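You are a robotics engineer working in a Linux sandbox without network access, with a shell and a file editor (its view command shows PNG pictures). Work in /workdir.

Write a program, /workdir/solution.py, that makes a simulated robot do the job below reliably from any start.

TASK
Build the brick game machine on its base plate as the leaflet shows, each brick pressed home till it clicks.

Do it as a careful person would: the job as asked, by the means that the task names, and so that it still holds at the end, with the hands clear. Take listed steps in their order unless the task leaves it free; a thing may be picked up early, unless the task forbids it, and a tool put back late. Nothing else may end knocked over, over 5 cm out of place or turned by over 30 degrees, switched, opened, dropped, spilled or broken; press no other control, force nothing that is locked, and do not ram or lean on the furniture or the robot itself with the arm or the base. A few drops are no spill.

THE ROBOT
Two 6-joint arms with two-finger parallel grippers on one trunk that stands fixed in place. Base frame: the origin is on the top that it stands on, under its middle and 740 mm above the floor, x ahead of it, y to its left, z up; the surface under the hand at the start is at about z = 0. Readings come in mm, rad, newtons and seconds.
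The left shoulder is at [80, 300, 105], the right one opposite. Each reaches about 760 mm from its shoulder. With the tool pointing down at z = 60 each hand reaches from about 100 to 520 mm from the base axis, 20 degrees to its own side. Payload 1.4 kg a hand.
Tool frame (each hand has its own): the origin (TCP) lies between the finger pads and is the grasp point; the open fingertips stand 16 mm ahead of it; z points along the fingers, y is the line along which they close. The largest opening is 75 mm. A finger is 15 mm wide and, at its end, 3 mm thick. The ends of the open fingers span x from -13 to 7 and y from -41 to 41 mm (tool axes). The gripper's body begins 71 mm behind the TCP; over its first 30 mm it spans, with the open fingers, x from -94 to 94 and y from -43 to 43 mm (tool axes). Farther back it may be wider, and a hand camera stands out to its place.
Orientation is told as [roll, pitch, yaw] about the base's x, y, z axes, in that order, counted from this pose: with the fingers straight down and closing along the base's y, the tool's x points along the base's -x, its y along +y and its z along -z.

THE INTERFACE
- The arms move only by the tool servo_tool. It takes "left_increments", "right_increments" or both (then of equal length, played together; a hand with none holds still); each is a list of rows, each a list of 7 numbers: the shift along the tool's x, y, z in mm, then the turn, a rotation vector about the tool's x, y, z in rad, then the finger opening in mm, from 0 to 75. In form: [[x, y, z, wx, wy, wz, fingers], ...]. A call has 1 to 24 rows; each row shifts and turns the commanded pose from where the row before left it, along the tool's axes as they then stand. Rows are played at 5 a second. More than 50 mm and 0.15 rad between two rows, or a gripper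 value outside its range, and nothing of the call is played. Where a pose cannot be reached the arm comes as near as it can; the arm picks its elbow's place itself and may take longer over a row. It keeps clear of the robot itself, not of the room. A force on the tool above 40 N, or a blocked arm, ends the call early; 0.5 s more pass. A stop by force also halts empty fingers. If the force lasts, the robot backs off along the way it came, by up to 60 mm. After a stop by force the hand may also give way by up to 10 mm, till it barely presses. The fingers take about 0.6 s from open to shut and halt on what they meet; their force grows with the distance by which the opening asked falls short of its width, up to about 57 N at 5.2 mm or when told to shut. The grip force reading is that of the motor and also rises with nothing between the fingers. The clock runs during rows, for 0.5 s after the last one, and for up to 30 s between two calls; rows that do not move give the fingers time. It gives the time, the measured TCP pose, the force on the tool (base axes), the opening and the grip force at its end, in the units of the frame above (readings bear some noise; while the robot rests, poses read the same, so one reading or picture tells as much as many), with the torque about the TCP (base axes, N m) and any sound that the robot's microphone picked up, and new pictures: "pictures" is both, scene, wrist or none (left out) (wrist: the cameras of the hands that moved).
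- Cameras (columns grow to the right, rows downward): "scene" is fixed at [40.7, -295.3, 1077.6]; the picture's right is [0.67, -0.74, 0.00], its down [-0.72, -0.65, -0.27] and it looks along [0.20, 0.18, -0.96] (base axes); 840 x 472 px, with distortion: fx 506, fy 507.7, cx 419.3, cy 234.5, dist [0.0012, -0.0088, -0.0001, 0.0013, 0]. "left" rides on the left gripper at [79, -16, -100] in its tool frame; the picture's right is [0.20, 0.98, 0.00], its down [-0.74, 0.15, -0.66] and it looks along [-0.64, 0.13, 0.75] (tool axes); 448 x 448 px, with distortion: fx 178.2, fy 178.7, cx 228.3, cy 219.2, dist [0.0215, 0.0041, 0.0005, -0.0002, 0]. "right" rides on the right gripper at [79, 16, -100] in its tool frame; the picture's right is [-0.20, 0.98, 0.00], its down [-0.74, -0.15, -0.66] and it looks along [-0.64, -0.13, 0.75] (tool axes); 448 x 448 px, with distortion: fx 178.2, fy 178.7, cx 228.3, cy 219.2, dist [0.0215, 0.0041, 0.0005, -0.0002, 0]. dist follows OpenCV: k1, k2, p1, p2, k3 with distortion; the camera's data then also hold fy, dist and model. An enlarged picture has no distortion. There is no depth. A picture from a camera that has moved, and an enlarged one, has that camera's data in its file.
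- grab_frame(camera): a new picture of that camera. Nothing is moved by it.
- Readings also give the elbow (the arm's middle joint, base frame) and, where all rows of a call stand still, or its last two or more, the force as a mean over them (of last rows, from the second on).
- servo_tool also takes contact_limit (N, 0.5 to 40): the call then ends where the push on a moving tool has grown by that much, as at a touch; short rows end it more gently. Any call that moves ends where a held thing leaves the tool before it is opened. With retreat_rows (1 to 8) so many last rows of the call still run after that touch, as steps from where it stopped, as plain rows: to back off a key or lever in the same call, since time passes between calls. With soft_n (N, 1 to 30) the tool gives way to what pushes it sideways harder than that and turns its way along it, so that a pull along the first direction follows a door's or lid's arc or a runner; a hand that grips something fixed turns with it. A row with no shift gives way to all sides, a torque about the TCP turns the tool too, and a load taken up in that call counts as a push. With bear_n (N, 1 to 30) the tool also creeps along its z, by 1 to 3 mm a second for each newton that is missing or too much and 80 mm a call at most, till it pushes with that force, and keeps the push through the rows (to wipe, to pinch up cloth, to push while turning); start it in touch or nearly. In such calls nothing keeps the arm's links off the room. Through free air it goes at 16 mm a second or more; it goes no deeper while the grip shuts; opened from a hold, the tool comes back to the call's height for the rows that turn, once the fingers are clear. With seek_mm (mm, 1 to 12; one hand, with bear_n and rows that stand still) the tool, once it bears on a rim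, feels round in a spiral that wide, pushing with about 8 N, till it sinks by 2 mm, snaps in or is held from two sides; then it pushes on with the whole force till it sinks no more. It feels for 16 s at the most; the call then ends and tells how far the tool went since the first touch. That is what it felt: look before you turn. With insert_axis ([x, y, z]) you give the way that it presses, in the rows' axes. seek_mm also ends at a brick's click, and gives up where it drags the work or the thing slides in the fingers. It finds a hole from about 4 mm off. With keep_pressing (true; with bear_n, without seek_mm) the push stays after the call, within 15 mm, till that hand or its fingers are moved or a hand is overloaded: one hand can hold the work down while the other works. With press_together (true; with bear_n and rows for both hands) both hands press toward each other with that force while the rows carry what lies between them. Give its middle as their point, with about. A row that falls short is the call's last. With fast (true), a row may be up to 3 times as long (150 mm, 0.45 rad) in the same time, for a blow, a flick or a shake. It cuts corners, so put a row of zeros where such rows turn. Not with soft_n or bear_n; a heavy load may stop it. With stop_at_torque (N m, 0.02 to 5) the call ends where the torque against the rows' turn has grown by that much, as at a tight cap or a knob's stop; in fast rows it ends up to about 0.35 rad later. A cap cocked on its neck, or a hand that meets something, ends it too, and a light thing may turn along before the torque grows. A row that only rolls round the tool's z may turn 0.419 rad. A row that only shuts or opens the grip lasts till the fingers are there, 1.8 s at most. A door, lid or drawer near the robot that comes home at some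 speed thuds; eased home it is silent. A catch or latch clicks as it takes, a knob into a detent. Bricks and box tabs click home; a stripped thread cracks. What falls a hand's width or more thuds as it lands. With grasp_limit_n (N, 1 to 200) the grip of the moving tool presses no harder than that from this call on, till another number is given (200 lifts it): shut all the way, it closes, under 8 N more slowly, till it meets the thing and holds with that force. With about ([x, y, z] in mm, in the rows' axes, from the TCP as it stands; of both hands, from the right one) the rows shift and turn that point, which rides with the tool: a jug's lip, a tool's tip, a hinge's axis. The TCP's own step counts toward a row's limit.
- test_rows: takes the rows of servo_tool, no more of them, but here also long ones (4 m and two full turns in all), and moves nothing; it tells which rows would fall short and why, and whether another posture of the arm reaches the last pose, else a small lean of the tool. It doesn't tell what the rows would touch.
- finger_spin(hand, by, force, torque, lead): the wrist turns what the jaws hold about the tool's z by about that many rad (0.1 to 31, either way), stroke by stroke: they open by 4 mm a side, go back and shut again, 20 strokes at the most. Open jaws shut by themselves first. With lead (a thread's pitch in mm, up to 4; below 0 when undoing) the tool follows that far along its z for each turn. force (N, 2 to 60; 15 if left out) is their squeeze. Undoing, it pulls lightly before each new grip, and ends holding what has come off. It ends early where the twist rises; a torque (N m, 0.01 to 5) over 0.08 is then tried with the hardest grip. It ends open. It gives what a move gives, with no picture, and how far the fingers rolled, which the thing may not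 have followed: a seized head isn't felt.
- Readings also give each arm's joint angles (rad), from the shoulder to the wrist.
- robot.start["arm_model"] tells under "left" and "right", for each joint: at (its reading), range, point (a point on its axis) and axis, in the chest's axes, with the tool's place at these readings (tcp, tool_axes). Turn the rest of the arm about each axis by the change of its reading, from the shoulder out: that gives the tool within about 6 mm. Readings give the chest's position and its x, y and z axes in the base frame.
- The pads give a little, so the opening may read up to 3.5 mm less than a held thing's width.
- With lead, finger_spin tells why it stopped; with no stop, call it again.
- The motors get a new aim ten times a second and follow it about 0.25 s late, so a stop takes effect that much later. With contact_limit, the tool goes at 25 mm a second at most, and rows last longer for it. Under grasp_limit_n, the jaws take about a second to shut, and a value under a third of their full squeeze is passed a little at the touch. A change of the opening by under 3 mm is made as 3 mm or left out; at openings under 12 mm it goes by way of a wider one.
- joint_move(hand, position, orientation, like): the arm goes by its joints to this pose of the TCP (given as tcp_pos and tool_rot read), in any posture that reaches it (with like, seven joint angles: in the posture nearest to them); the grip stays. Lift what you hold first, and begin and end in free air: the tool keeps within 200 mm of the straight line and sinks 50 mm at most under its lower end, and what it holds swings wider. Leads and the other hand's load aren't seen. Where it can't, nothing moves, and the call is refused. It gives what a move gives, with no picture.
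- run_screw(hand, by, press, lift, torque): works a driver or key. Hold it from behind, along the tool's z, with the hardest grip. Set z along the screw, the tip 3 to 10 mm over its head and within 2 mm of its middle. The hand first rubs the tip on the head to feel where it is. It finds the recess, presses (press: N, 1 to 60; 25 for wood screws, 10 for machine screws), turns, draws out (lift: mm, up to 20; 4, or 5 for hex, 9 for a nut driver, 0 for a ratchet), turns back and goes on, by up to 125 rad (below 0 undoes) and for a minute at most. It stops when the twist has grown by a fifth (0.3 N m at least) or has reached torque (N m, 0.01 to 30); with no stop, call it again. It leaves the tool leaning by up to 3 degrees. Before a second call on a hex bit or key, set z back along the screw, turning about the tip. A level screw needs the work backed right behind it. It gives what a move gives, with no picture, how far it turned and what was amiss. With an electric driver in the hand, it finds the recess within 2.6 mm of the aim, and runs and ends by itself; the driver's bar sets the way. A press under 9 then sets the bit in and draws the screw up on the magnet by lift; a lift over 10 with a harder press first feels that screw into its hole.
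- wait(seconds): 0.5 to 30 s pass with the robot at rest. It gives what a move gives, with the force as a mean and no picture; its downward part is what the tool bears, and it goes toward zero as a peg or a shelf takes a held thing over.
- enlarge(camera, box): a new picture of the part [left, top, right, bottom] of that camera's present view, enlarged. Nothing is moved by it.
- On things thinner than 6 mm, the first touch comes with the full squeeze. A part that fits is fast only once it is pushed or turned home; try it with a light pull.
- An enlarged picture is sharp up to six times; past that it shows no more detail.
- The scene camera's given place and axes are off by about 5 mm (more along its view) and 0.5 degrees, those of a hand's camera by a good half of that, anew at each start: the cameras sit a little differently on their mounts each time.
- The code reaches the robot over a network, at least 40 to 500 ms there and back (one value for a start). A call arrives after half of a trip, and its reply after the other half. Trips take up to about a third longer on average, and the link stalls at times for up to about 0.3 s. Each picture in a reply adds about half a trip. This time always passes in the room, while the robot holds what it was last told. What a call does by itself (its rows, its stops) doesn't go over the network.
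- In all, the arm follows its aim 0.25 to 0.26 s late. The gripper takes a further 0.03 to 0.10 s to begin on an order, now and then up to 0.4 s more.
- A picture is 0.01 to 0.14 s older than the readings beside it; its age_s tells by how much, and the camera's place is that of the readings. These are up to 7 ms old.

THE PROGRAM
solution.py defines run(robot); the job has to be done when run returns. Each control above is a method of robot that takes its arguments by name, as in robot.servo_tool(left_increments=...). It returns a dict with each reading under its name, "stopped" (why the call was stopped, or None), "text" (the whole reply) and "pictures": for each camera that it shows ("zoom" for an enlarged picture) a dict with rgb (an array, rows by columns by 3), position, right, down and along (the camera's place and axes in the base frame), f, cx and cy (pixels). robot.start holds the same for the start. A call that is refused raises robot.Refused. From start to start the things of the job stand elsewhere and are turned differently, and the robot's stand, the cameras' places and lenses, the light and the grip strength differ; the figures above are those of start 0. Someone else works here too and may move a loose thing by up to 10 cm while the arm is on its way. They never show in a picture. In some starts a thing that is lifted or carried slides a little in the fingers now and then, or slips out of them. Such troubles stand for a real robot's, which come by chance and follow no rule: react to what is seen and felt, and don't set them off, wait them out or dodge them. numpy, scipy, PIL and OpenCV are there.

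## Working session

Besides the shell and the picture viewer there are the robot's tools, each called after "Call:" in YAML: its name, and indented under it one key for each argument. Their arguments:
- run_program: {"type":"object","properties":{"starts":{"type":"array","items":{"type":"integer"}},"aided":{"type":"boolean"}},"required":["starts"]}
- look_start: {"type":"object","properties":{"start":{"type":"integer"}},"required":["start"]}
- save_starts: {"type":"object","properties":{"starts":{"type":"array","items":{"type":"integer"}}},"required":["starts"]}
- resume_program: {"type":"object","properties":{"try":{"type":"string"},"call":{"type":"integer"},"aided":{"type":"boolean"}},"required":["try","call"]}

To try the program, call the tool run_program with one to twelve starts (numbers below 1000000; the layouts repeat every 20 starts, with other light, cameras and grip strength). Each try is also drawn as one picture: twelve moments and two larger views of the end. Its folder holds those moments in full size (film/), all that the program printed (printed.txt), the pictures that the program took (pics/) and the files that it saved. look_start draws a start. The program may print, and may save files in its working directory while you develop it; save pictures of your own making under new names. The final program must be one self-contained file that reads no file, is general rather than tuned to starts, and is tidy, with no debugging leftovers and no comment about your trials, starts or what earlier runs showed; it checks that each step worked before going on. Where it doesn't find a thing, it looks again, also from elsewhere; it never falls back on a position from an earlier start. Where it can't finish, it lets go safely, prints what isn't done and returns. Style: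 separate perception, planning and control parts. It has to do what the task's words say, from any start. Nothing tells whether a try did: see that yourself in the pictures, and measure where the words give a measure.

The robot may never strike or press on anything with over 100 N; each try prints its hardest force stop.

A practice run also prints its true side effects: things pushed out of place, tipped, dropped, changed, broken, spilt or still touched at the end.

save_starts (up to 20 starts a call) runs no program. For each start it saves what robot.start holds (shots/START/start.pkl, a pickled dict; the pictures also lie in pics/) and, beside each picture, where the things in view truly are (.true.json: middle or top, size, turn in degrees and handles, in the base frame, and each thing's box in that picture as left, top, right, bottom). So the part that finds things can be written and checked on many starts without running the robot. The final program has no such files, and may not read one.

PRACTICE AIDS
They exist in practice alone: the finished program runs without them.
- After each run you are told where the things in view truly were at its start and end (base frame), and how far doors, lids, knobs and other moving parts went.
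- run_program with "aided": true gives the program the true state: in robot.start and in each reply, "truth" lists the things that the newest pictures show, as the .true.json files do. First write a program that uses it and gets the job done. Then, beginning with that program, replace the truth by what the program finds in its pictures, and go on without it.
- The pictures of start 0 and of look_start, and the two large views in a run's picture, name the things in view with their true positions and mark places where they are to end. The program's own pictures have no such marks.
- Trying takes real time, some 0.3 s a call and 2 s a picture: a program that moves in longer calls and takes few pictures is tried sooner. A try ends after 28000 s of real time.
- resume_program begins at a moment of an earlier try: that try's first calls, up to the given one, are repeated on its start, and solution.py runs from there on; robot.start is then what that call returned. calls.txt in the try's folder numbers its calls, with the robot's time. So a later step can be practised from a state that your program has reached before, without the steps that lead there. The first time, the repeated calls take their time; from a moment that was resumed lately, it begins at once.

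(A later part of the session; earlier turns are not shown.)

View /workdir/tmp/a.png

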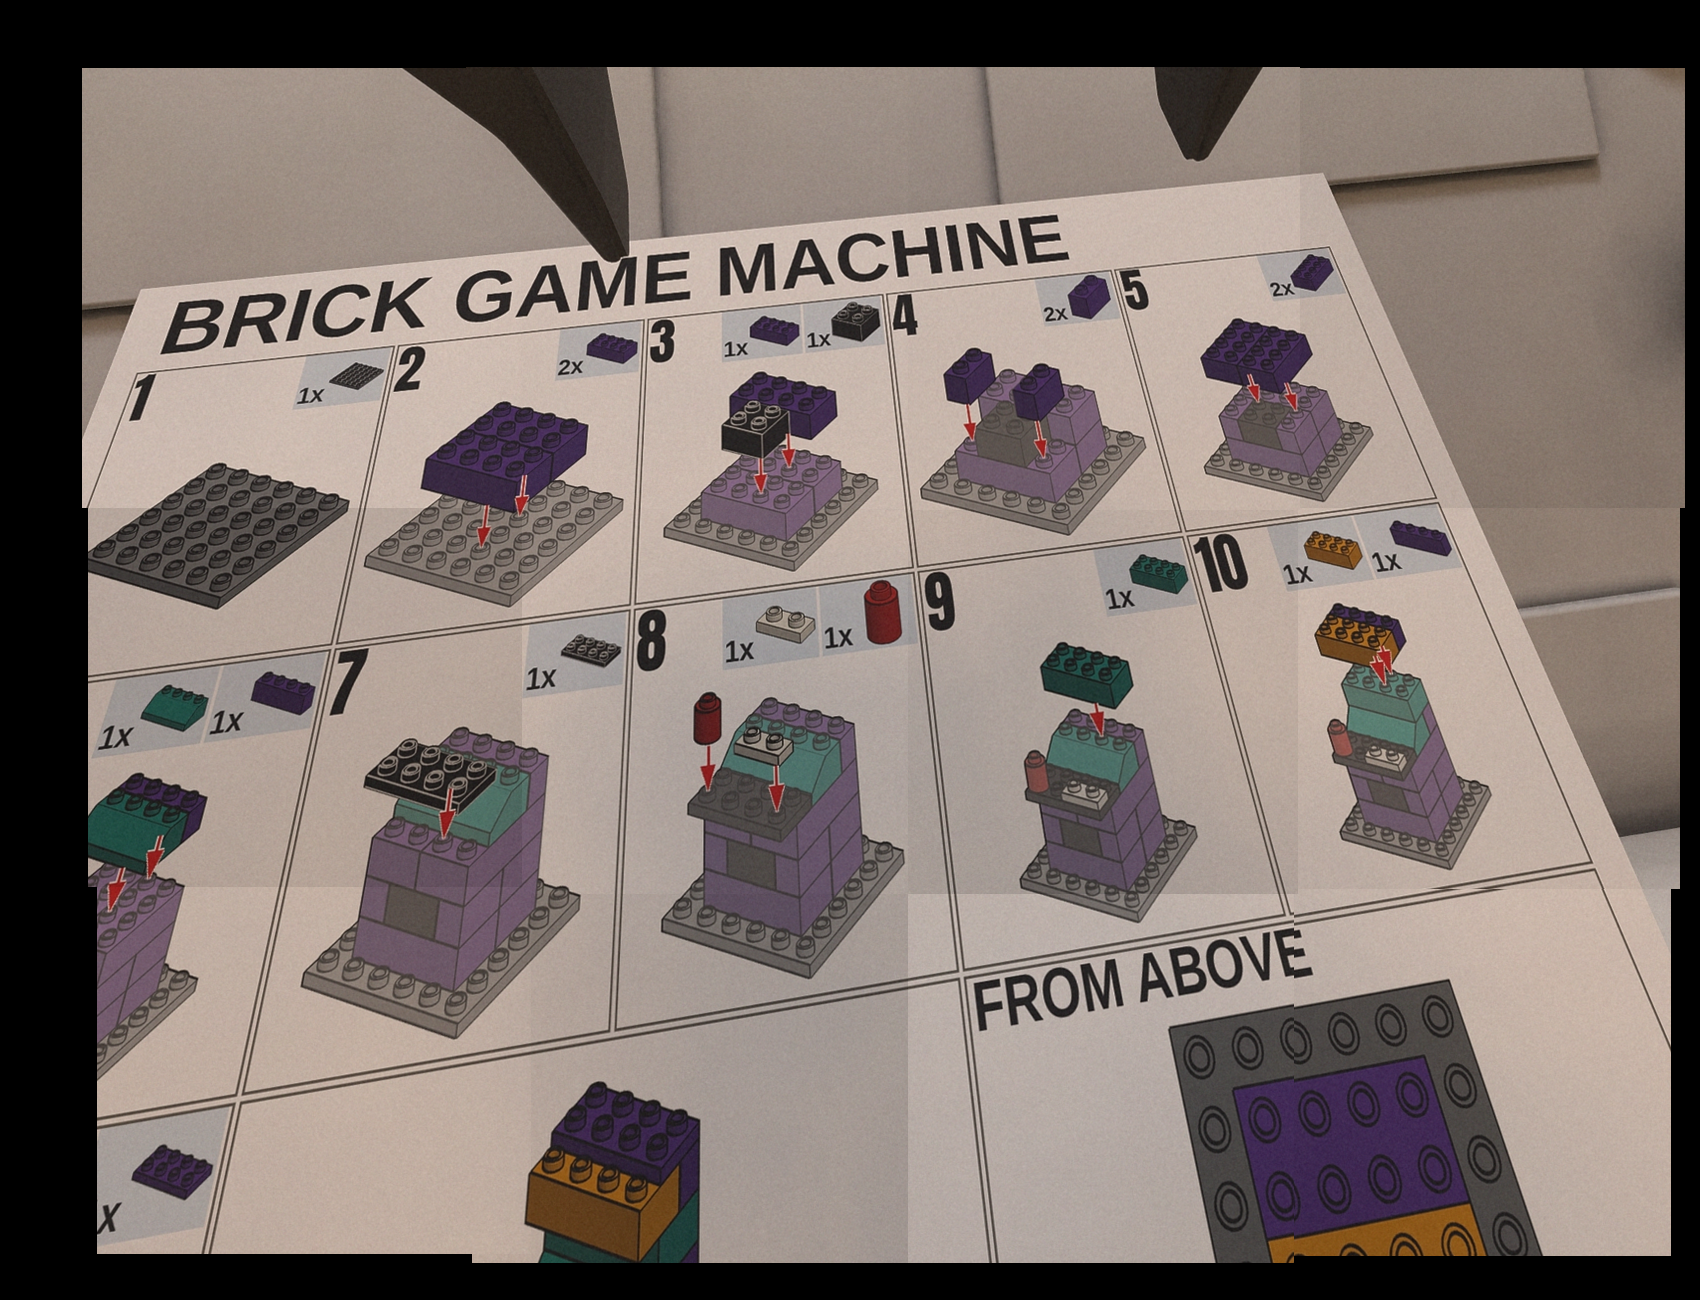

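```bash
cd /workdir; mkdir -p src
cat > solution.py <<'EOF'
import numpy as np, pickle, time
def run(robot):
    L=[]
    def rec(tag,r):
        L.append((tag,{k:v for k,v in r.items() if k not in('pictures',)}))
    def go(rows,**k):
        r=robot.servo_tool(right_increments=rows,**k); rec(rows,r); return r
    t0=time.time()
    rec('start',robot.start)
    for i in range(3): go([[0,0,0,0,0,0,75]])
    for ax in range(3):
        for s in (1,-1,-1,1):
            for i in range(8):
                row=[0]*6+[75]; row[ax]=2.5*s; go([row])
    for ax in (3,4,5):
        for s in (1,-1,-1,1):
            for i in range(6):
                row=[0]*6+[75]; row[ax]=0.015*s; go([row])
    rec('wait',robot.wait(seconds=5))
    print(robot.test_rows(right_increments=[[-200,0,0,0,0,0,75]])['text'])
    print(time.time()-t0)
    pickle.dump(L,open('log.pkl','wb'))
EOF
```

```text
(no output)
```

Call:
run_program:
  starts: [13]
  aided: true

```text
start 13: the program ran to its end; ended at 166 s after 173 calls; force stops 0; side effects: none; picture: runs/005_start13/film.png
truly, at the start (base frame, mm): grey base plate middle [399.0, 40.0, 14.0], turned -32.0 degrees; purple two-by-four brick middle [330.0, 429.0, 21.0], turned -58.0 degrees; purple two-by-four brick middle [394.0, 280.0, 21.0], turned 76.0 degrees; black two-by-two brick middle [325.0, 324.0, 21.0], turned -135.0 degrees; purple two-by-four brick middle [247.0, 432.0, 21.0], turned -155.0 degrees; purple one-by-two brick middle [215.0, -273.0, 17.0], turned -33.0 degrees; purple one-by-two brick middle [205.0, -91.0, 8.0], turned 59.0 degrees; purple two-by-four brick middle [485.0, 227.0, 21.0], turned -4.0 degrees; purple two-by-four brick middle [489.0, 410.0, 21.0], turned -135.0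 degrees; purple one-by-four brick middle [235.0, -338.0, 21.0], turned 79.0 degrees; teal two-by-four sloped brick middle [320.0, -214.0, 21.0], turned 0.0 degrees; black two-by-four building plate middle [432.0, -225.0, 14.0], turned 180.0 degrees; red round brick middle [309.0, 197.0, 21.0], turned 166.0 degrees; white one-by-two building plate middle [200.0, 160.0, 5.0], turned 30.0 degrees; teal two-by-four brick middle [321.0, -116.0, 21.0], turned 93.0 degrees; purple one-by-four brick middle [279.0, 153.0, 21.0], turned -22.0 degrees
truly, at the end (base frame, mm): grey base plate middle [399.0, 40.0, 14.0], turned -32.0 degrees; purple two-by-four brick middle [330.0, 429.0, 21.0], turned -58.0 degrees; purple two-by-four brick middle [394.0, 280.0, 21.0], turned 76.0 degrees; black two-by-two brick middle [325.0, 324.0, 21.0], turned -135.0 degrees; purple two-by-four brick middle [247.0, 432.0, 21.0], turned -155.0 degrees; purple one-by-two brick middle [215.0, -273.0, 17.0], turned -33.0 degrees; purple one-by-two brick middle [205.0, -91.0, 8.0], turned 59.0 degrees; purple two-by-four brick middle [485.0, 227.0, 21.0], turned -4.0 degrees; purple two-by-four brick middle [489.0, 410.0, 21.0], turned -135.0 degrees; purple one-by-four brick middle [235.0, -338.0, 21.0], turned 79.0 degrees; teal two-by-four sloped brick middle [320.0, -214.0, 21.0], turned 0.0 degrees; black two-by-four building plate middle [432.0, -225.0, 14.0], turned 180.0 degrees; red round brick middle [309.0, 197.0, 21.0], turned 166.0 degrees; white one-by-two building plate middle [200.0, 160.0, 5.0], turned 30.0 degrees; teal two-by-four brick middle [321.0, -116.0, 21.0], turned 93.0 degrees; purple one-by-four brick middle [279.0, 153.0, 21.0], turned -22.0 degrees
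right hand would fall short: row 1 (row 1: joint 4 at its end (1 is at the shoulder); short by 152.0 mm and 0.0 rad; no clear posture reaches the last pose from here; it does with the tool turned by [0.0, -0.524, 0.0] rad about the base axes)
89.99131774902344
```

```bash
cd /workdir; cat > tmp/kin.py <<'EOF'
import numpy as np
from scipy.spatial.transform import Rotation as Ro
R0=np.diag([-1.,1,-1])
def rv(v): return Ro.from_rotvec(v).as_matrix()
def lg(R): return Ro.from_matrix(R).as_rotvec()
def pose(R,p):
    T=np.eye(4);T[:3,:3]=R;T[:3,3]=p;return T
def rd(r,h): return pose(Ro.from_euler('xyz',r[h+'_tool_rot']).as_matrix()@R0,r[h+'_tcp_pos'])
IDX=[0,1,3,4,5,6]
class K:
    def __init__(s,m):
        s.at=np.array(m['at'])[IDX];s.pt=np.array(m['point'])[IDX]+[0,0,105];s.ax=np.array(m['axis'])[IDX];s.ax/=np.linalg.norm(s.ax,axis=1)[:,None]
        s.T=pose(Ro.from_matrix(np.array(m['tool_axes']).T).as_matrix(),np.array(m['tcp'])+[0,0,105]); s.rng=np.array(m['range'])[IDX]
    def fk(s,q,jac=False):
        T=np.eye(4);A=[];P=[]
        for i in range(6):
            A.append(T[:3,:3]@s.ax[i]);P.append(T[:3,:3]@s.pt[i]+T[:3,3])
            R=rv(s.ax[i]*(q[i]-s.at[i]));T=T@pose(R,s.pt[i]-R@s.pt[i])
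        T=T@s.T
        if not jac: return T
        A=np.array(A);return T,np.hstack([np.cross(A,T[:3,3]-P),A]).T
    def ik(s,T,q):
        q=np.array(q,float)
        for i in range(30):
            C,J=s.fk(q,True);e=np.r_[T[:3,3]-C[:3,3],lg(T[:3,:3]@C[:3,:3].T)]
            d=np.linalg.solve(J,e);q+=d*min(1,.3/max(1e-9,abs(d).max()))
            if abs(d).max()<1e-7:break
        return q
EOF
cat > tmp/e1.py <<'EOF'
import sys;sys.path.insert(0,'tmp')
from kin import *
import pickle
import matplotlib
EOF
python3 tmp/e1.py; cat > tmp/e1.py <<'EOF'
import sys;sys.path.insert(0,'tmp')
from kin import *
import pickle
np.set_printoptions(precision=1,suppress=True,linewidth=200)
L=pickle.load(open('runs/005_start13/log.pkl','rb'))
k=K(L[0][1]['arm_model']['right']);C=rd(L[0][1],'right');q=k.at
for n,(tag,r) in enumerate(L):
    if isinstance(tag,list):
        for row in tag: C=C@pose(rv(row[3:6]),row[:3])
    M=rd(r,'right');qr=np.array(r['right_joint angles'])[IDX]
    qm=k.ik(M,qr);qc=k.ik(C,qr)
    if n<56 or n%6==0: print(n,C[:3,3],M[:3,3],'qm',(qm-k.at)*1e3,'lag',((qc-qm)*1e3).round(),'F',r['right_contact_force'])
EOF
python3 tmp/e1.py
```

```text
0 [ 399.1 -292.8  121.7] [ 399.1 -292.8  121.7] qm [ 0.3  0.3 -0.7  1.1  0.3  1. ] lag [0. 0. 0. 0. 0. 0.] F [0.2, 0.4, 0.8]
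1 [ 399.1 -292.8  121.7] [ 399.2 -292.5  121.6] qm [ 0.5 -0.3  0.4 -0.4 -1.6 -0.9] lag [-0.  1. -1.  2.  2.  2.] F [0.0, 0.5, -0.5]
2 [ 399.1 -292.8  121.7] [ 399.2 -292.5  121.6] qm [ 0.5 -0.3  0.4 -0.4 -1.6 -0.9] lag [-0.  1. -1.  2.  2.  2.] F [0.0, -0.1, 1.4]
3 [ 399.1 -292.8  121.7] [ 399.2 -292.5  121.6] qm [ 0.5 -0.3  0.4 -0.4 -1.6 -0.9] lag [-0.  1. -1.  2.  2.  2.] F [-0.1, -0.2, 0.1]
4 [ 396.6 -292.8  121.7] [ 399.6 -292.2  121.7] qm [ 1.3  0.5 -1.3 -0.5 -1.6 -0.1] lag [ -1. -11.  16.  -3.   2.   1.] F [4.9, -0.5, 1.4]
5 [ 394.1 -292.8  121.8] [ 396.2 -292.1  118.5] qm [ 2.   1.2 13.4  0.1 -0.9  0.6] lag [ -1. -22.  17.  -8.   1.   1.] F [7.7, -0.1, 2.0]
6 [ 391.6 -292.7  121.8] [ 393.9 -292.4  116.8] qm [ 2.1 -0.9 24.8 -1.2  1.   0.7] lag [ -1. -31.  20. -12.  -1.   1.] F [7.8, 0.2, 1.9]
7 [ 389.1 -292.7  121.8] [ 390.2 -292.1  115.4] qm [ 2.4 -5.9 40.  -0.4 -0.2  1.1] lag [ -2. -37.  20. -17.   1.   0.] F [9.5, 0.0, 2.5]
8 [ 386.6 -292.7  121.8] [ 386.1 -292.3  115.9] qm [  2.  -20.2  59.3  -2.3  -0.3   0.6] lag [ -1. -33.  16. -19.   1.   1.] F [10.2, 0.5, 2.0]
9 [ 384.1 -292.7  121.9] [ 383.3 -292.3  116.7] qm [  2.1 -33.9  75.1  -6.6  -0.3   0.8] lag [ -1. -30.  14. -19.   1.   1.] F [9.3, -0.2, 1.8]
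10 [ 381.6 -292.7  121.9] [ 381.1 -292.3  117. ] qm [  2.6 -41.1  84.5  -6.8   0.7   1.3] lag [ -1. -33.  19. -22.  -0.   1.] F [8.2, 0.7, 2.6]
11 [ 379.1 -292.7  121.9] [ 377.4 -292.5  117.2] qm [  1.8 -57.4 106.5 -13.4  -0.3   0.4] lag [ -0. -27.  11. -20.   1.   2.] F [9.1, 0.1, 2.1]
12 [ 381.6 -292.7  121.9] [ 377.3 -292.9  117.2] qm [  0.7 -57.9 107.1 -13.6  -0.2  -0.7] lag [  0. -16.  -4. -16.   1.   2.] F [3.5, 0.3, 0.8]
13 [ 384.1 -292.7  121.9] [ 377.2 -292.9  117. ] qm [  0.4 -57.4 107.4 -13.4  -0.3   1. ] lag [  1.  -6. -18. -12.   1.   1.] F [-1.9, -0.4, -1.9]
14 [ 386.6 -292.7  121.8] [ 378.2 -293.2  117.8] qm [ -0.4 -57.1 103.  -13.2  -0.2   0.2] lag [  1.   4. -28.  -8.   1.   1.] F [-5.2, 0.5, -3.0]
15 [ 389.1 -292.7  121.8] [ 382.1 -293.   120.8] qm [  0.2 -57.1  87.7 -14.8   0.1   0.8] lag [  1.  15. -27.  -2.   0.   1.] F [-7.2, 0.2, -3.4]
16 [ 391.6 -292.7  121.8] [ 386.  -292.9  124.2] qm [ -0.4 -56.   69.5 -13.9  -1.6   0.2] lag [  1.  24. -24.   1.   2.   1.] F [-9.1, 0.1, -4.0]
17 [ 394.1 -292.8  121.8] [ 390.  -293.1  124.2] qm [ -0.7 -44.1  51.9 -13.1  -0.5   0.9] lag [  1.  23. -22.   5.   1.   0.] F [-9.1, 0.4, -2.6]
18 [ 396.6 -292.8  121.7] [ 393.  -292.5  124. ] qm [  0.8 -36.4  41.  -14.8  -1.5  -0.6] lag [ -0.  26. -26.  11.   2.   2.] F [-9.2, -0.3, -4.0]
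19 [ 399.1 -292.8  121.7] [ 397.6 -292.6  124.2] qm [  0.3 -21.8  18.4 -12.   -1.4  -0.1] lag [  0.  22. -19.  13.   2.   1.] F [-8.6, -0.4, -4.6]
20 [ 401.6 -292.8  121.7] [ 401.4 -292.7  123.7] qm [ -0.2 -10.7   3.6 -13.2  -1.3   0.5] lag [  0.  22. -20.  19.   2.   0.] F [-10.1, 0.3, -4.3]
21 [ 404.1 -292.8  121.6] [ 404.3 -292.9  123.7] qm [ -0.7  -0.1 -12.1 -10.2  -1.3  -0.1] lag [  1.  22. -21.  21.   2.   1.] F [-8.7, 1.4, -4.0]
22 [ 406.6 -292.9  121.6] [ 407.  -292.9  123.8] qm [ -0.8  11.8 -29.9  -4.3  -1.3  -0.2] lag [  1.  22. -19.  21.   2.   1.] F [-9.0, -0.1, -5.7]
23 [ 409.1 -292.9  121.6] [ 408.9 -292.8  123. ] qm [ -0.6  23.1 -42.7   0.3  -1.3   0. ] lag [  1.  22. -23.  21.   2.   1.] F [-9.7, 0.8, -3.8]
24 [ 411.6 -292.9  121.6] [ 411.  -292.5  124.5] qm [  0.8  27.9 -56.7   4.5  -0.2  -0.6] lag [ -1.  28. -26.  23.   1.   1.] F [-9.2, 0.0, -4.0]
25 [ 414.1 -292.9  121.5] [ 414.  -292.1  124. ] qm [  1.7  43.4 -77.4  11.7  -0.2   0.3] lag [ -2.  24. -22.  21.   1.   0.] F [-9.4, -0.3, -4.3]
26 [ 416.6 -292.9  121.5] [ 416.6 -292.1  123.2] qm [  1.6  54.9 -91.5  14.3  -0.3   0.2] lag [ -2.  24. -26.  25.   1.  -0.] F [-10.7, -0.7, -4.8]
27 [ 419.1 -292.9  121.5] [ 418.8 -292.2  123.1] qm [   1.3   65.  -106.4   19.1   -0.3   -0.1] lag [ -2.  26. -29.  26.   1.   0.] F [-10.2, 0.2, -5.1]
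28 [ 416.6 -292.9  121.5] [ 418.9 -292.4  123.4] qm [   0.8   65.6 -108.5   20.6   -0.3   -0.6] lag [-1. 13. -9. 18.  1.  1.] F [-5.3, 0.5, -1.8]
29 [ 414.1 -292.9  121.5] [ 419.3 -292.6  123.5] qm [   0.1   65.3 -108.7   19.1   -0.2    0.7] lag [-0.  2.  9. 14.  1. -0.] F [4.2, 0.0, 3.1]
30 [ 411.6 -292.9  121.6] [ 415.3 -292.9  119.9] qm [ -1.1  63.5 -88.8  18.   -1.5  -0.5] lag [ 1. -8.  6.  9.  2.  1.] F [6.4, -0.5, 2.6]
31 [ 409.1 -292.9  121.6] [ 411.2 -292.8  116. ] qm [ -0.1  65.8 -72.8  20.7   0.1   0.5] lag [ -0. -21.   7.   1.   0.  -0.] F [8.6, 1.1, 2.3]
32 [ 406.6 -292.9  121.6] [ 409.5 -292.8  114.9] qm [ -0.1  66.3 -67.5  22.9  -0.    0.5] lag [  0. -33.  19.  -7.   0.   0.] F [10.3, -0.5, 2.8]
33 [ 404.1 -292.8  121.6] [ 405.4 -292.6  114.6] qm [  0.7  54.1 -46.7  20.3  -0.1  -0.7] lag [ -1. -32.  14.  -9.   0.   1.] F [10.7, 0.8, 3.6]
34 [ 401.6 -292.8  121.7] [ 402.6 -292.1  114.8] qm [  2.   47.9 -37.   22.7  -0.2   0.7] lag [ -2. -37.  20. -17.   1.   0.] F [11.0, 0.4, 3.0]
35 [ 399.1 -292.8  121.7] [ 399.1 -292.5  116.4] qm [  1.1  32.9 -20.9  21.7  -0.2  -0.3] lag [ -1. -33.  20. -21.   1.   1.] F [10.3, -0.1, 2.9]
36 [ 399.1 -290.3  121.7] [ 399.2 -291.4  116.5] qm [  4.2  33.4 -22.1  22.3  -0.2   0.8] lag [  3. -33.  21. -21.   1.   7.] F [9.2, -0.3, 3.2]
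37 [ 399.1 -287.8  121.8] [ 398.5 -290.7  115.8] qm [  6.1  31.2 -15.9  19.3  -0.3   1.8] lag [  7. -30.  14. -18.   1.  12.] F [8.7, -1.8, 3.2]
38 [ 399.2 -285.3  121.8] [ 398.6 -288.8  115. ] qm [ 11.3  31.7 -13.3  16.3  -0.4   4.9] lag [  9. -31.  11. -15.   1.  16.] F [9.6, -1.2, 2.8]
39 [ 399.2 -282.8  121.9] [ 398.8 -286.4  114.9] qm [ 17.4  32.8 -14.5  16.3  -0.7  11. ] lag [  9. -31.  11. -14.   1.  16.] F [8.1, 0.1, 2.3]
40 [ 399.2 -280.3  121.9] [ 398.8 -283.2  115.1] qm [ 25.6  33.2 -16.   17.2  -1.1  19.2] lag [  7. -31.  12. -15.   1.  14.] F [8.7, -0.2, 1.6]
41 [ 399.2 -277.8  121.9] [ 398.4 -281.3  115. ] qm [ 30.5  31.7 -13.4  16.   -1.3  24.1] lag [  9. -29.   8. -13.   1.  16.] F [9.0, -0.4, 3.2]
42 [ 399.2 -275.3  122. ] [ 398.  -277.5  114.9] qm [ 40.3  30.7 -11.4  14.9  -1.7  33.9] lag [  5. -27.   5. -12.   2.  12.] F [5.0, -1.6, -0.5]
43 [ 399.2 -272.8  122. ] [ 398.4 -276.3  114.9] qm [ 43.3  32.7 -14.4  15.8  -1.9  36.9] lag [  9. -29.   7. -13.   2.  16.] F [6.9, -0.7, 1.3]
44 [ 399.2 -275.3  122. ] [ 398.4 -276.4  115. ] qm [ 42.8  32.6 -14.7  16.1  -1.9  38.4] lag [  3. -29.   9. -13.   2.   8.] F [8.0, 0.5, 1.6]
45 [ 399.2 -277.8  121.9] [ 398.3 -277.3  115. ] qm [ 40.4  32.  -13.7  15.8  -1.9  37. ] lag [ -1. -29.   9. -13.   2.   3.] F [7.3, 0.9, 1.4]
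46 [ 399.2 -280.3  121.9] [ 398.2 -278.3  115.1] qm [ 37.5  32.3 -14.4  17.2  -1.9  36.1] lag [ -5. -30.  10. -15.   2.  -3.] F [7.9, 0.0, 1.0]
47 [ 399.2 -282.8  121.9] [ 398.3 -279.6  115.1] qm [ 33.7  31.4 -13.2  16.   -1.8  36.3] lag [ -7. -30.  10. -14.   2.  -9.] F [9.4, 1.2, 1.5]
48 [ 399.2 -285.3  121.8] [ 398.5 -282.8  115.1] qm [ 25.1  31.6 -13.7  16.2  -1.6  30.7] lag [ -5. -30.  11. -15.   2. -10.] F [10.4, 1.2, 3.3]
49 [ 399.1 -287.8  121.8] [ 398.6 -284.8  115.4] qm [ 20.   29.8 -12.6  15.   -1.3  25.6] lag [ -7. -29.  11. -14.   1. -12.] F [10.6, 0.8, 3.3]
50 [ 399.1 -290.3  121.7] [ 398.6 -287.3  115.2] qm [ 13.6  29.5 -11.3  14.2  -1.   19.2] lag [ -7. -29.  10. -13.   1. -12.] F [7.7, 1.7, 1.7]
51 [ 399.1 -292.8  121.7] [ 398.6 -289.4  115.3] qm [  8.2  29.4 -11.5  14.6  -0.8  13.8] lag [ -8. -29.  11. -14.   1. -13.] F [8.1, 0.0, 2.0]
52 [ 399.1 -295.3  121.7] [ 398.8 -291.8  115.3] qm [  2.   30.1 -12.6  15.1  -0.5   7.6] lag [ -8. -30.  12. -14.   1. -13.] F [8.1, 1.7, 1.9]
53 [ 399.1 -297.8  121.6] [ 398.9 -294.4  115.2] qm [ -4.7  30.5 -12.7  15.   -0.2   1. ] lag [ -8. -30.  13. -14.   1. -13.] F [8.9, 0.9, 3.3]
54 [ 399.  -300.3  121.6] [ 398.8 -296.7  115.3] qm [-10.6  30.  -12.5  15.3   0.   -4.9] lag [ -9. -30.  13. -14.   1. -14.] F [8.8, 0.5, 2.7]
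55 [ 399.  -302.8  121.5] [ 398.7 -299.   115.1] qm [-16.5  29.6 -11.1  14.4   0.3 -10.8] lag [ -9. -29.  11. -14.   0. -14.] F [9.9, 1.3, 2.2]
60 [ 399.  -310.3  121.4] [ 398.6 -309.7  115.2] qm [-44.5  31.4 -13.8  16.9  -0.4 -40.8] lag [ -1. -31.  14. -16.   1.  -4.] F [9.8, -0.5, 2.9]
66 [ 399.1 -295.3  121.7] [ 398.3 -297.7  114.9] qm [-12.4  30.  -10.5  15.4  -1.4 -18.8] lag [  6. -30.  10. -14.   2.  13.] F [8.4, -0.5, 1.8]
72 [ 399.  -292.6  109.2] [ 397.8 -295.7  102.4] qm [ -7.5  30.4  39.5 -31.   -1.7 -11.9] lag [  8. -33.  14. -19.   2.  13.] F [9.4, -0.1, 1.9]
78 [ 399.  -292.6  109.2] [ 396.4 -294.7   95.7] qm [ -5.   26.8  71.8 -57.8  -1.8  -9.3] lag [  6. -30. -18.   8.   2.  11.] F [-0.5, -0.5, -4.4]
84 [ 399.1 -292.8  124.2] [ 399.4 -294.8  111. ] qm [ -4.8  23.7  12.2 -11.1  -0.7  -9.1] lag [  5. -22. -24.  23.   1.  10.] F [-2.4, -0.7, -4.4]
90 [ 399.3 -293.1  139.2] [ 400.8 -294.8  130. ] qm [ -4.8  23.8 -66.   55.   -0.6  -9.1] lag [  4. -14. -18.  20.   1.   9.] F [-3.1, -1.4, -3.7]
96 [ 399.2 -292.9  129.2] [ 398.6 -294.8  127.2] qm [ -4.8  25.2 -54.3  54.   -0.7  -9.1] lag [  5. -22.  19. -22.   1.  10.] F [7.7, -0.6, 2.9]
102 [ 399.1 -292.8  121.7] [ 398.  -294.4  117.2] qm [  8.8  24.5 -12.6  18.2  26.8   0.4] lag [ 11. -23.  10. -15.  18.  20.] F [4.9, -1.0, 0.5]
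108 [ 399.1 -292.8  121.7] [ 398.5 -294.2  117.2] qm [ 22.4  25.  -13.3  17.1  59.9  25. ] lag [ -3. -23.  11. -14. -15.  -5.] F [8.4, 1.5, 3.1]
114 [ 399.1 -292.8  121.7] [ 398.2 -292.3  115.6] qm [ -9.3  24.   -4.9  10.4 -23.1  -1.7] lag [-10. -24.   6. -10. -21. -17.] F [9.1, 0.8, 2.0]
120 [ 399.1 -292.8  121.7] [ 398.5 -292.   115.5] qm [-24.   23.7  -3.1   8.  -61.1 -25.4] lag [  5. -24.   4.  -8.  17.   7.] F [8.0, -1.1, 2.4]
126 [ 399.1 -292.8  121.7] [ 400.5 -293.1  123.6] qm [ -6.6  25.8 -42.   35.  -15.6 -12.9] lag [  7.  21. -18.  24.  15.  13.] F [-10.2, -0.7, -4.9]
132 [ 399.1 -292.8  121.7] [ 397.4 -293.1  120. ] qm [ -5.8  72.3 -83.8  89.3 -13.9 -12.2] lag [  6. -25.  23. -30.  13.  12.] F [8.0, -0.5, 2.7]
138 [ 399.1 -292.8  121.7] [ 398.1 -293.1  116.5] qm [ -5.9 -11.5  36.2 -29.9 -13.5 -10.2] lag [  6. -34.  21. -26.  15.  12.] F [10.3, -1.0, 2.9]
144 [ 399.1 -292.8  121.7] [ 399.5 -293.2  119.2] qm [ -5.3 -59.6  85.4 -85.1 -11.   -7.7] lag [  6.  14. -28.  29.  12.  10.] F [-5.4, -1.4, -3.9]
150 [ 399.1 -292.8  121.7] [ 398.9 -292.1  123.1] qm [ -6.6 -19.8  19.8 -18.2 -11.1  27.1] lag [  2.  20. -20.  19.  12.  14.] F [-8.6, -0.9, -5.0]
156 [ 399.1 -292.8  121.7] [ 399.5 -291.1  124.6] qm [ -7.9 -20.   13.8 -14.9 -12.7  53.8] lag [  3.  20. -14.  16.  13. -13.] F [-5.8, -0.3, -2.2]
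162 [ 399.1 -292.8  121.7] [ 399.6 -292.   124.3] qm [  0.  -18.7  12.8 -14.9 -11.5 -23.4] lag [  5.  19. -14.  16.  12. -16.] F [-5.9, 0.0, -1.6]
168 [ 399.1 -292.8  121.7] [ 399.6 -292.5  124.2] qm [  2.8 -18.9  13.3 -15.2 -11.9 -57.6] lag [  3.  19. -14.  16.  12.  19.] F [-5.9, -0.3, -3.0]Traceback (most recent call last):
  File "/workdir/tmp/e1.py", line 4, in <module>
    import matplotlib
ModuleNotFoundError: No module named 'matplotlib'
```

```bash
cd /workdir
cat > tmp/xlib.py <<'EOF'
import pickle, time, cv2
class XArm:
    def __init__(s,robot,h,log):
        s.robot=robot;s.h=h;s.k=K(MODEL[h]);s.r=robot.start;s.C=rd(s.r,h);s.q=s.k.ik(s.C,np.array(s.r[h+'_joint angles'])[IDX]);s.w=75;s.log=log
    def rows(s,Ts,**kw):
        for i in range(0,len(Ts),24):
            rows=[]
            for T in Ts[i:i+24]:
                D=np.linalg.inv(s.C)@T;s.C=T
                rows.append([*map(float,D[:3,3]),*map(float,lg(D[:3,:3])),float(s.w)])
            s.r=s.robot.servo_tool(**{s.h+'_increments':rows},**kw)
            s.log.append(dict(kind='move',h=s.h,C=s.C,r={k:v for k,v in s.r.items() if k!='pictures'}))
            if s.r['stopped']: print('STOP',s.r['stopped'])
        return s.r
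    def qpath(s,qs,**kw):
        s.q=np.array(qs[-1]);return s.rows([s.k.fk(q) for q in qs],**kw)
    def goq(s,q,step=35,rest=1,**kw):
        n=1
        while True:
            qs=np.linspace(s.q,q,n+1);Ts=[s.k.fk(x) for x in qs]
            if all(np.linalg.norm(a[:3,3]-b[:3,3])<step and np.linalg.norm(lg(a[:3,:3].T@b[:3,:3]))<step*.0035 for a,b in zip(Ts,Ts[1:])):break
            n+=1
        return s.qpath(list(qs[1:])+[q]*rest,**kw)
    def go(s,T,**kw): return s.goq(s.k.ik(T,s.q),**kw)
    def qm(s): return s.k.ik(rd(s.r,s.h),np.array(s.r[s.h+'_joint angles'])[IDX])
    def zoom(s,box,**x):
        r=s.robot.enlarge(camera=s.h,box=box);p=r['pictures']['zoom']
        s.log.append(dict(kind='pic',h=s.h,C=s.C,r={k:v for k,v in s.r.items() if k!='pictures'},p=p,truth=r.get('truth'),**x));return p
def down(p,yaw=0,pitch=0,roll=0): return pose(Ro.from_euler('xyz',[roll,pitch,yaw]).as_matrix()@R0,p)
EOF
python3 -c "
import pickle
print('MODEL=',pickle.load(open('shots/0/start.pkl','rb'))['arm_model'])" > tmp/model.py
cat > tmp/x.py <<'EOF'
def run(robot):
    L=[];rng=np.random.default_rng(1)
    B=np.array([t for t in robot.start['truth'] if 'base plate' in t['name']][0]['centre'])
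    t0=time.time()
    for h,sy in(('right',-1),('left',1)):
        a=XArm(robot,h,L);q0=a.q.copy();n=0
        while n<22:
            yaw=-sy*.6+rng.uniform(-1.7,1.7);T=down([0,0,0],yaw,*rng.uniform(-.4,.4,2)*(n%2));d=rng.uniform(170,260)
            cam=np.array([79,-16*sy,-100.]);v=np.array([-.25,.05*sy,.967])
            T[:3,3]=B-T[:3,:3]@(cam+d*v)
            q=a.k.ik(T,q0)
            if np.abs(a.k.fk(q)-T).max()>.01 or (q<a.k.rng[:,0]+.08).any() or (q>a.k.rng[:,1]-.08).any() or T[2,3]<75 or T[1,3]*sy<-150: continue
            a.goq(q);a.zoom([138,40,318,220] if 0 else [128,0,328,200]);n+=1
        a.goq(q0)
    print(time.time()-t0)
    pickle.dump(L,open('log.pkl','wb'))
EOF
cat tmp/kin.py tmp/model.py tmp/xlib.py tmp/x.py > solution.py
```

```text
(no output)
```

Call:
run_program:
  starts: [18,16]
  aided: true

```text
start 18: the program ran to its end; ended at 160 s after 92 calls; force stops 0; side effects: none; picture: runs/006_start18/film.png
truly, at the start (base frame, mm): grey base plate middle [272.0, -10.0, 14.0], turned 105.0 degrees; purple two-by-four brick middle [268.0, 194.0, 21.0], turned 41.0 degrees; purple two-by-four brick middle [423.0, 291.0, 21.0], turned -172.0 degrees; black two-by-two brick middle [348.0, 171.0, 21.0], turned 120.0 degrees; purple two-by-four brick middle [341.0, 287.0, 21.0], turned 113.0 degrees; purple one-by-two brick middle [250.0, -364.0, 21.0], turned -106.0 degrees; purple one-by-two brick middle [61.0, -126.0, 12.0], turned -17.0 degrees; purple two-by-four brick middle [431.0, 169.0, 21.0], turned -170.0 degrees; purple two-by-four brick middle [313.0, 376.0, 20.0], turned -69.0 degrees; purple one-by-four brick middle [184.0, -303.0, 21.0], turned 110.0 degrees; teal two-by-four sloped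 brick middle [312.0, -354.0, 21.0], turned 139.0 degrees; black two-by-four building plate middle [435.0, -291.0, 14.0], turned -22.0 degrees; teal two-by-four brick middle [277.0, -189.0, 21.0], turned -50.0 degrees; purple one-by-four brick middle [189.0, 137.0, 21.0], turned 83.0 degrees; yellow two-by-four brick middle [356.0, -200.0, 21.0], turned -38.0 degrees; beige project board middle [325.0, -29.0, 5.0], turned -90.0 degrees
truly, at the end (base frame, mm): grey base plate middle [272.0, -10.0, 14.0], turned 105.0 degrees; purple two-by-four brick middle [268.0, 194.0, 21.0], turned 41.0 degrees; purple two-by-four brick middle [423.0, 291.0, 21.0], turned -172.0 degrees; black two-by-two brick middle [348.0, 171.0, 21.0], turned 120.0 degrees; purple two-by-four brick middle [341.0, 287.0, 21.0], turned 113.0 degrees; purple one-by-two brick middle [250.0, -364.0, 21.0], turned -106.0 degrees; purple one-by-two brick middle [61.0, -126.0, 12.0], turned -17.0 degrees; purple two-by-four brick middle [431.0, 169.0, 21.0], turned -170.0 degrees; purple two-by-four brick middle [313.0, 376.0, 20.0], turned -69.0 degrees; purple one-by-four brick middle [184.0, -303.0, 21.0], turned 110.0 degrees; teal two-by-four sloped brick middle [312.0, -354.0, 21.0], turned 139.0 degrees; black two-by-four building plate middle [435.0, -291.0, 14.0], turned -22.0 degrees; purple one-by-four brick middle [189.0, 137.0, 21.0], turned 83.0 degrees; yellow two-by-four brick middle [356.0, -200.0, 21.0], turned -38.0 degrees; beige project board middle [325.0, -29.0, 5.0], turned -90.0 degrees; brick model leaflet middle [600.0, -15.0, 133.0], turned -90.0 degrees
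106.37600874900818

start 16: the program ran to its end; ended at 128 s after 91 calls; force stops 0; side effects: none; picture: runs/006_start16/film.png
truly, at the start (base frame, mm): grey base plate middle [265.0, -69.0, 14.0], turned -111.0 degrees; purple two-by-four brick middle [398.0, 352.0, 17.0], turned 9.0 degrees; purple two-by-four brick middle [277.0, 342.0, 19.0], turned 125.0 degrees; black two-by-two brick middle [274.0, -167.0, 21.0], turned -117.0 degrees; purple two-by-four brick middle [465.0, 215.0, 21.0], turned -3.0 degrees; purple one-by-two brick middle [211.0, -308.0, 21.0], turned -97.0 degrees; purple one-by-two brick middle [161.0, -268.0, 17.0], turned 149.0 degrees; purple two-by-four brick middle [409.0, 101.0, 21.0], turned 129.0 degrees; purple two-by-four brick middle [272.0, 154.0, 21.0], turned 92.0 degrees; purple one-by-four brick middle [154.0, -437.0, 8.0], turned 78.0 degrees; teal two-by-four sloped brick middle [434.0, -305.0, 21.0], turned 84.0 degrees; black two-by-four building plate middle [286.0, -331.0, 14.0], turned 91.0 degrees; red round brick middle [147.0, 53.0, 8.0], turned 88.0 degrees; white one-by-two building plate middle [165.0, -5.0, 11.0], turned 132.0 degrees; teal two-by-four brick middle [371.0, -404.0, 21.0], turned -123.0 degrees; purple one-by-four brick middle [131.0, 103.0, 12.0], turned 3.0 degrees
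truly, at the end (base frame, mm): grey base plate middle [265.0, -69.0, 14.0], turned -111.0 degrees; purple two-by-four brick middle [398.0, 352.0, 17.0], turned 9.0 degrees; purple two-by-four brick middle [277.0, 342.0, 19.0], turned 125.0 degrees; black two-by-two brick middle [274.0, -167.0, 21.0], turned -117.0 degrees; purple two-by-four brick middle [465.0, 215.0, 21.0], turned -3.0 degrees; purple one-by-two brick middle [211.0, -308.0, 21.0], turned -97.0 degrees; purple one-by-two brick middle [161.0, -268.0, 17.0], turned 149.0 degrees; purple two-by-four brick middle [409.0, 101.0, 21.0], turned 129.0 degrees; purple two-by-four brick middle [272.0, 154.0, 21.0], turned 92.0 degrees; purple one-by-four brick middle [154.0, -437.0, 8.0], turned 78.0 degrees; teal two-by-four sloped brick middle [434.0, -305.0, 21.0], turned 84.0 degrees; black two-by-four building plate middle [286.0, -331.0, 14.0], turned 91.0 degrees; red round brick middle [147.0, 53.0, 8.0], turned 88.0 degrees; white one-by-two building plate middle [165.0, -5.0, 11.0], turned 132.0 degrees; teal two-by-four brick middle [371.0, -404.0, 21.0], turned -123.0 degrees; purple one-by-four brick middle [131.0, 103.0, 12.0], turned 3.0 degrees
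87.86514067649841
```

```bash
cd /workdir; cat > tmp/v.py <<'EOF'
import pickle,cv2,numpy as np
ims=[]
for s in (18,16):
    L=[e for e in pickle.load(open(f'runs/006_start{s}/log.pkl','rb')) if e['kind']=='pic']
    ims.append(np.hstack([L[i]['p']['rgb'][...,::-1] for i in (0,5,23,30)]))
    S={}
    for e in L:
        for t in e['truth']: S[t['name']]=t
    print({k:(v['size'],v['centre']) for k,v in S.items() if 'board' in k or 'leaf' in k or 'brick' not in k})
cv2.imwrite('tmp/a.png',np.vstack(ims))
EOF
python3 tmp/v.py
```

```text
{'grey base plate': ([96.0, 96.0, 11.0], [272.0, -10.0, 14.0]), 'black two-by-four building plate': ([64.0, 32.0, 11.0], [435.0, -291.0, 14.0]), 'beige project board': ([800.0, 300.0, 9.0], [325.0, -29.0, 5.0])}
{'grey base plate': ([96.0, 96.0, 11.0], [265.0, -69.0, 14.0]), 'black two-by-four building plate': ([64.0, 32.0, 11.0], [286.0, -331.0, 14.0]), 'white one-by-two building plate': ([32.0, 16.0, 11.0], [165.0, -5.0, 11.0])}
```

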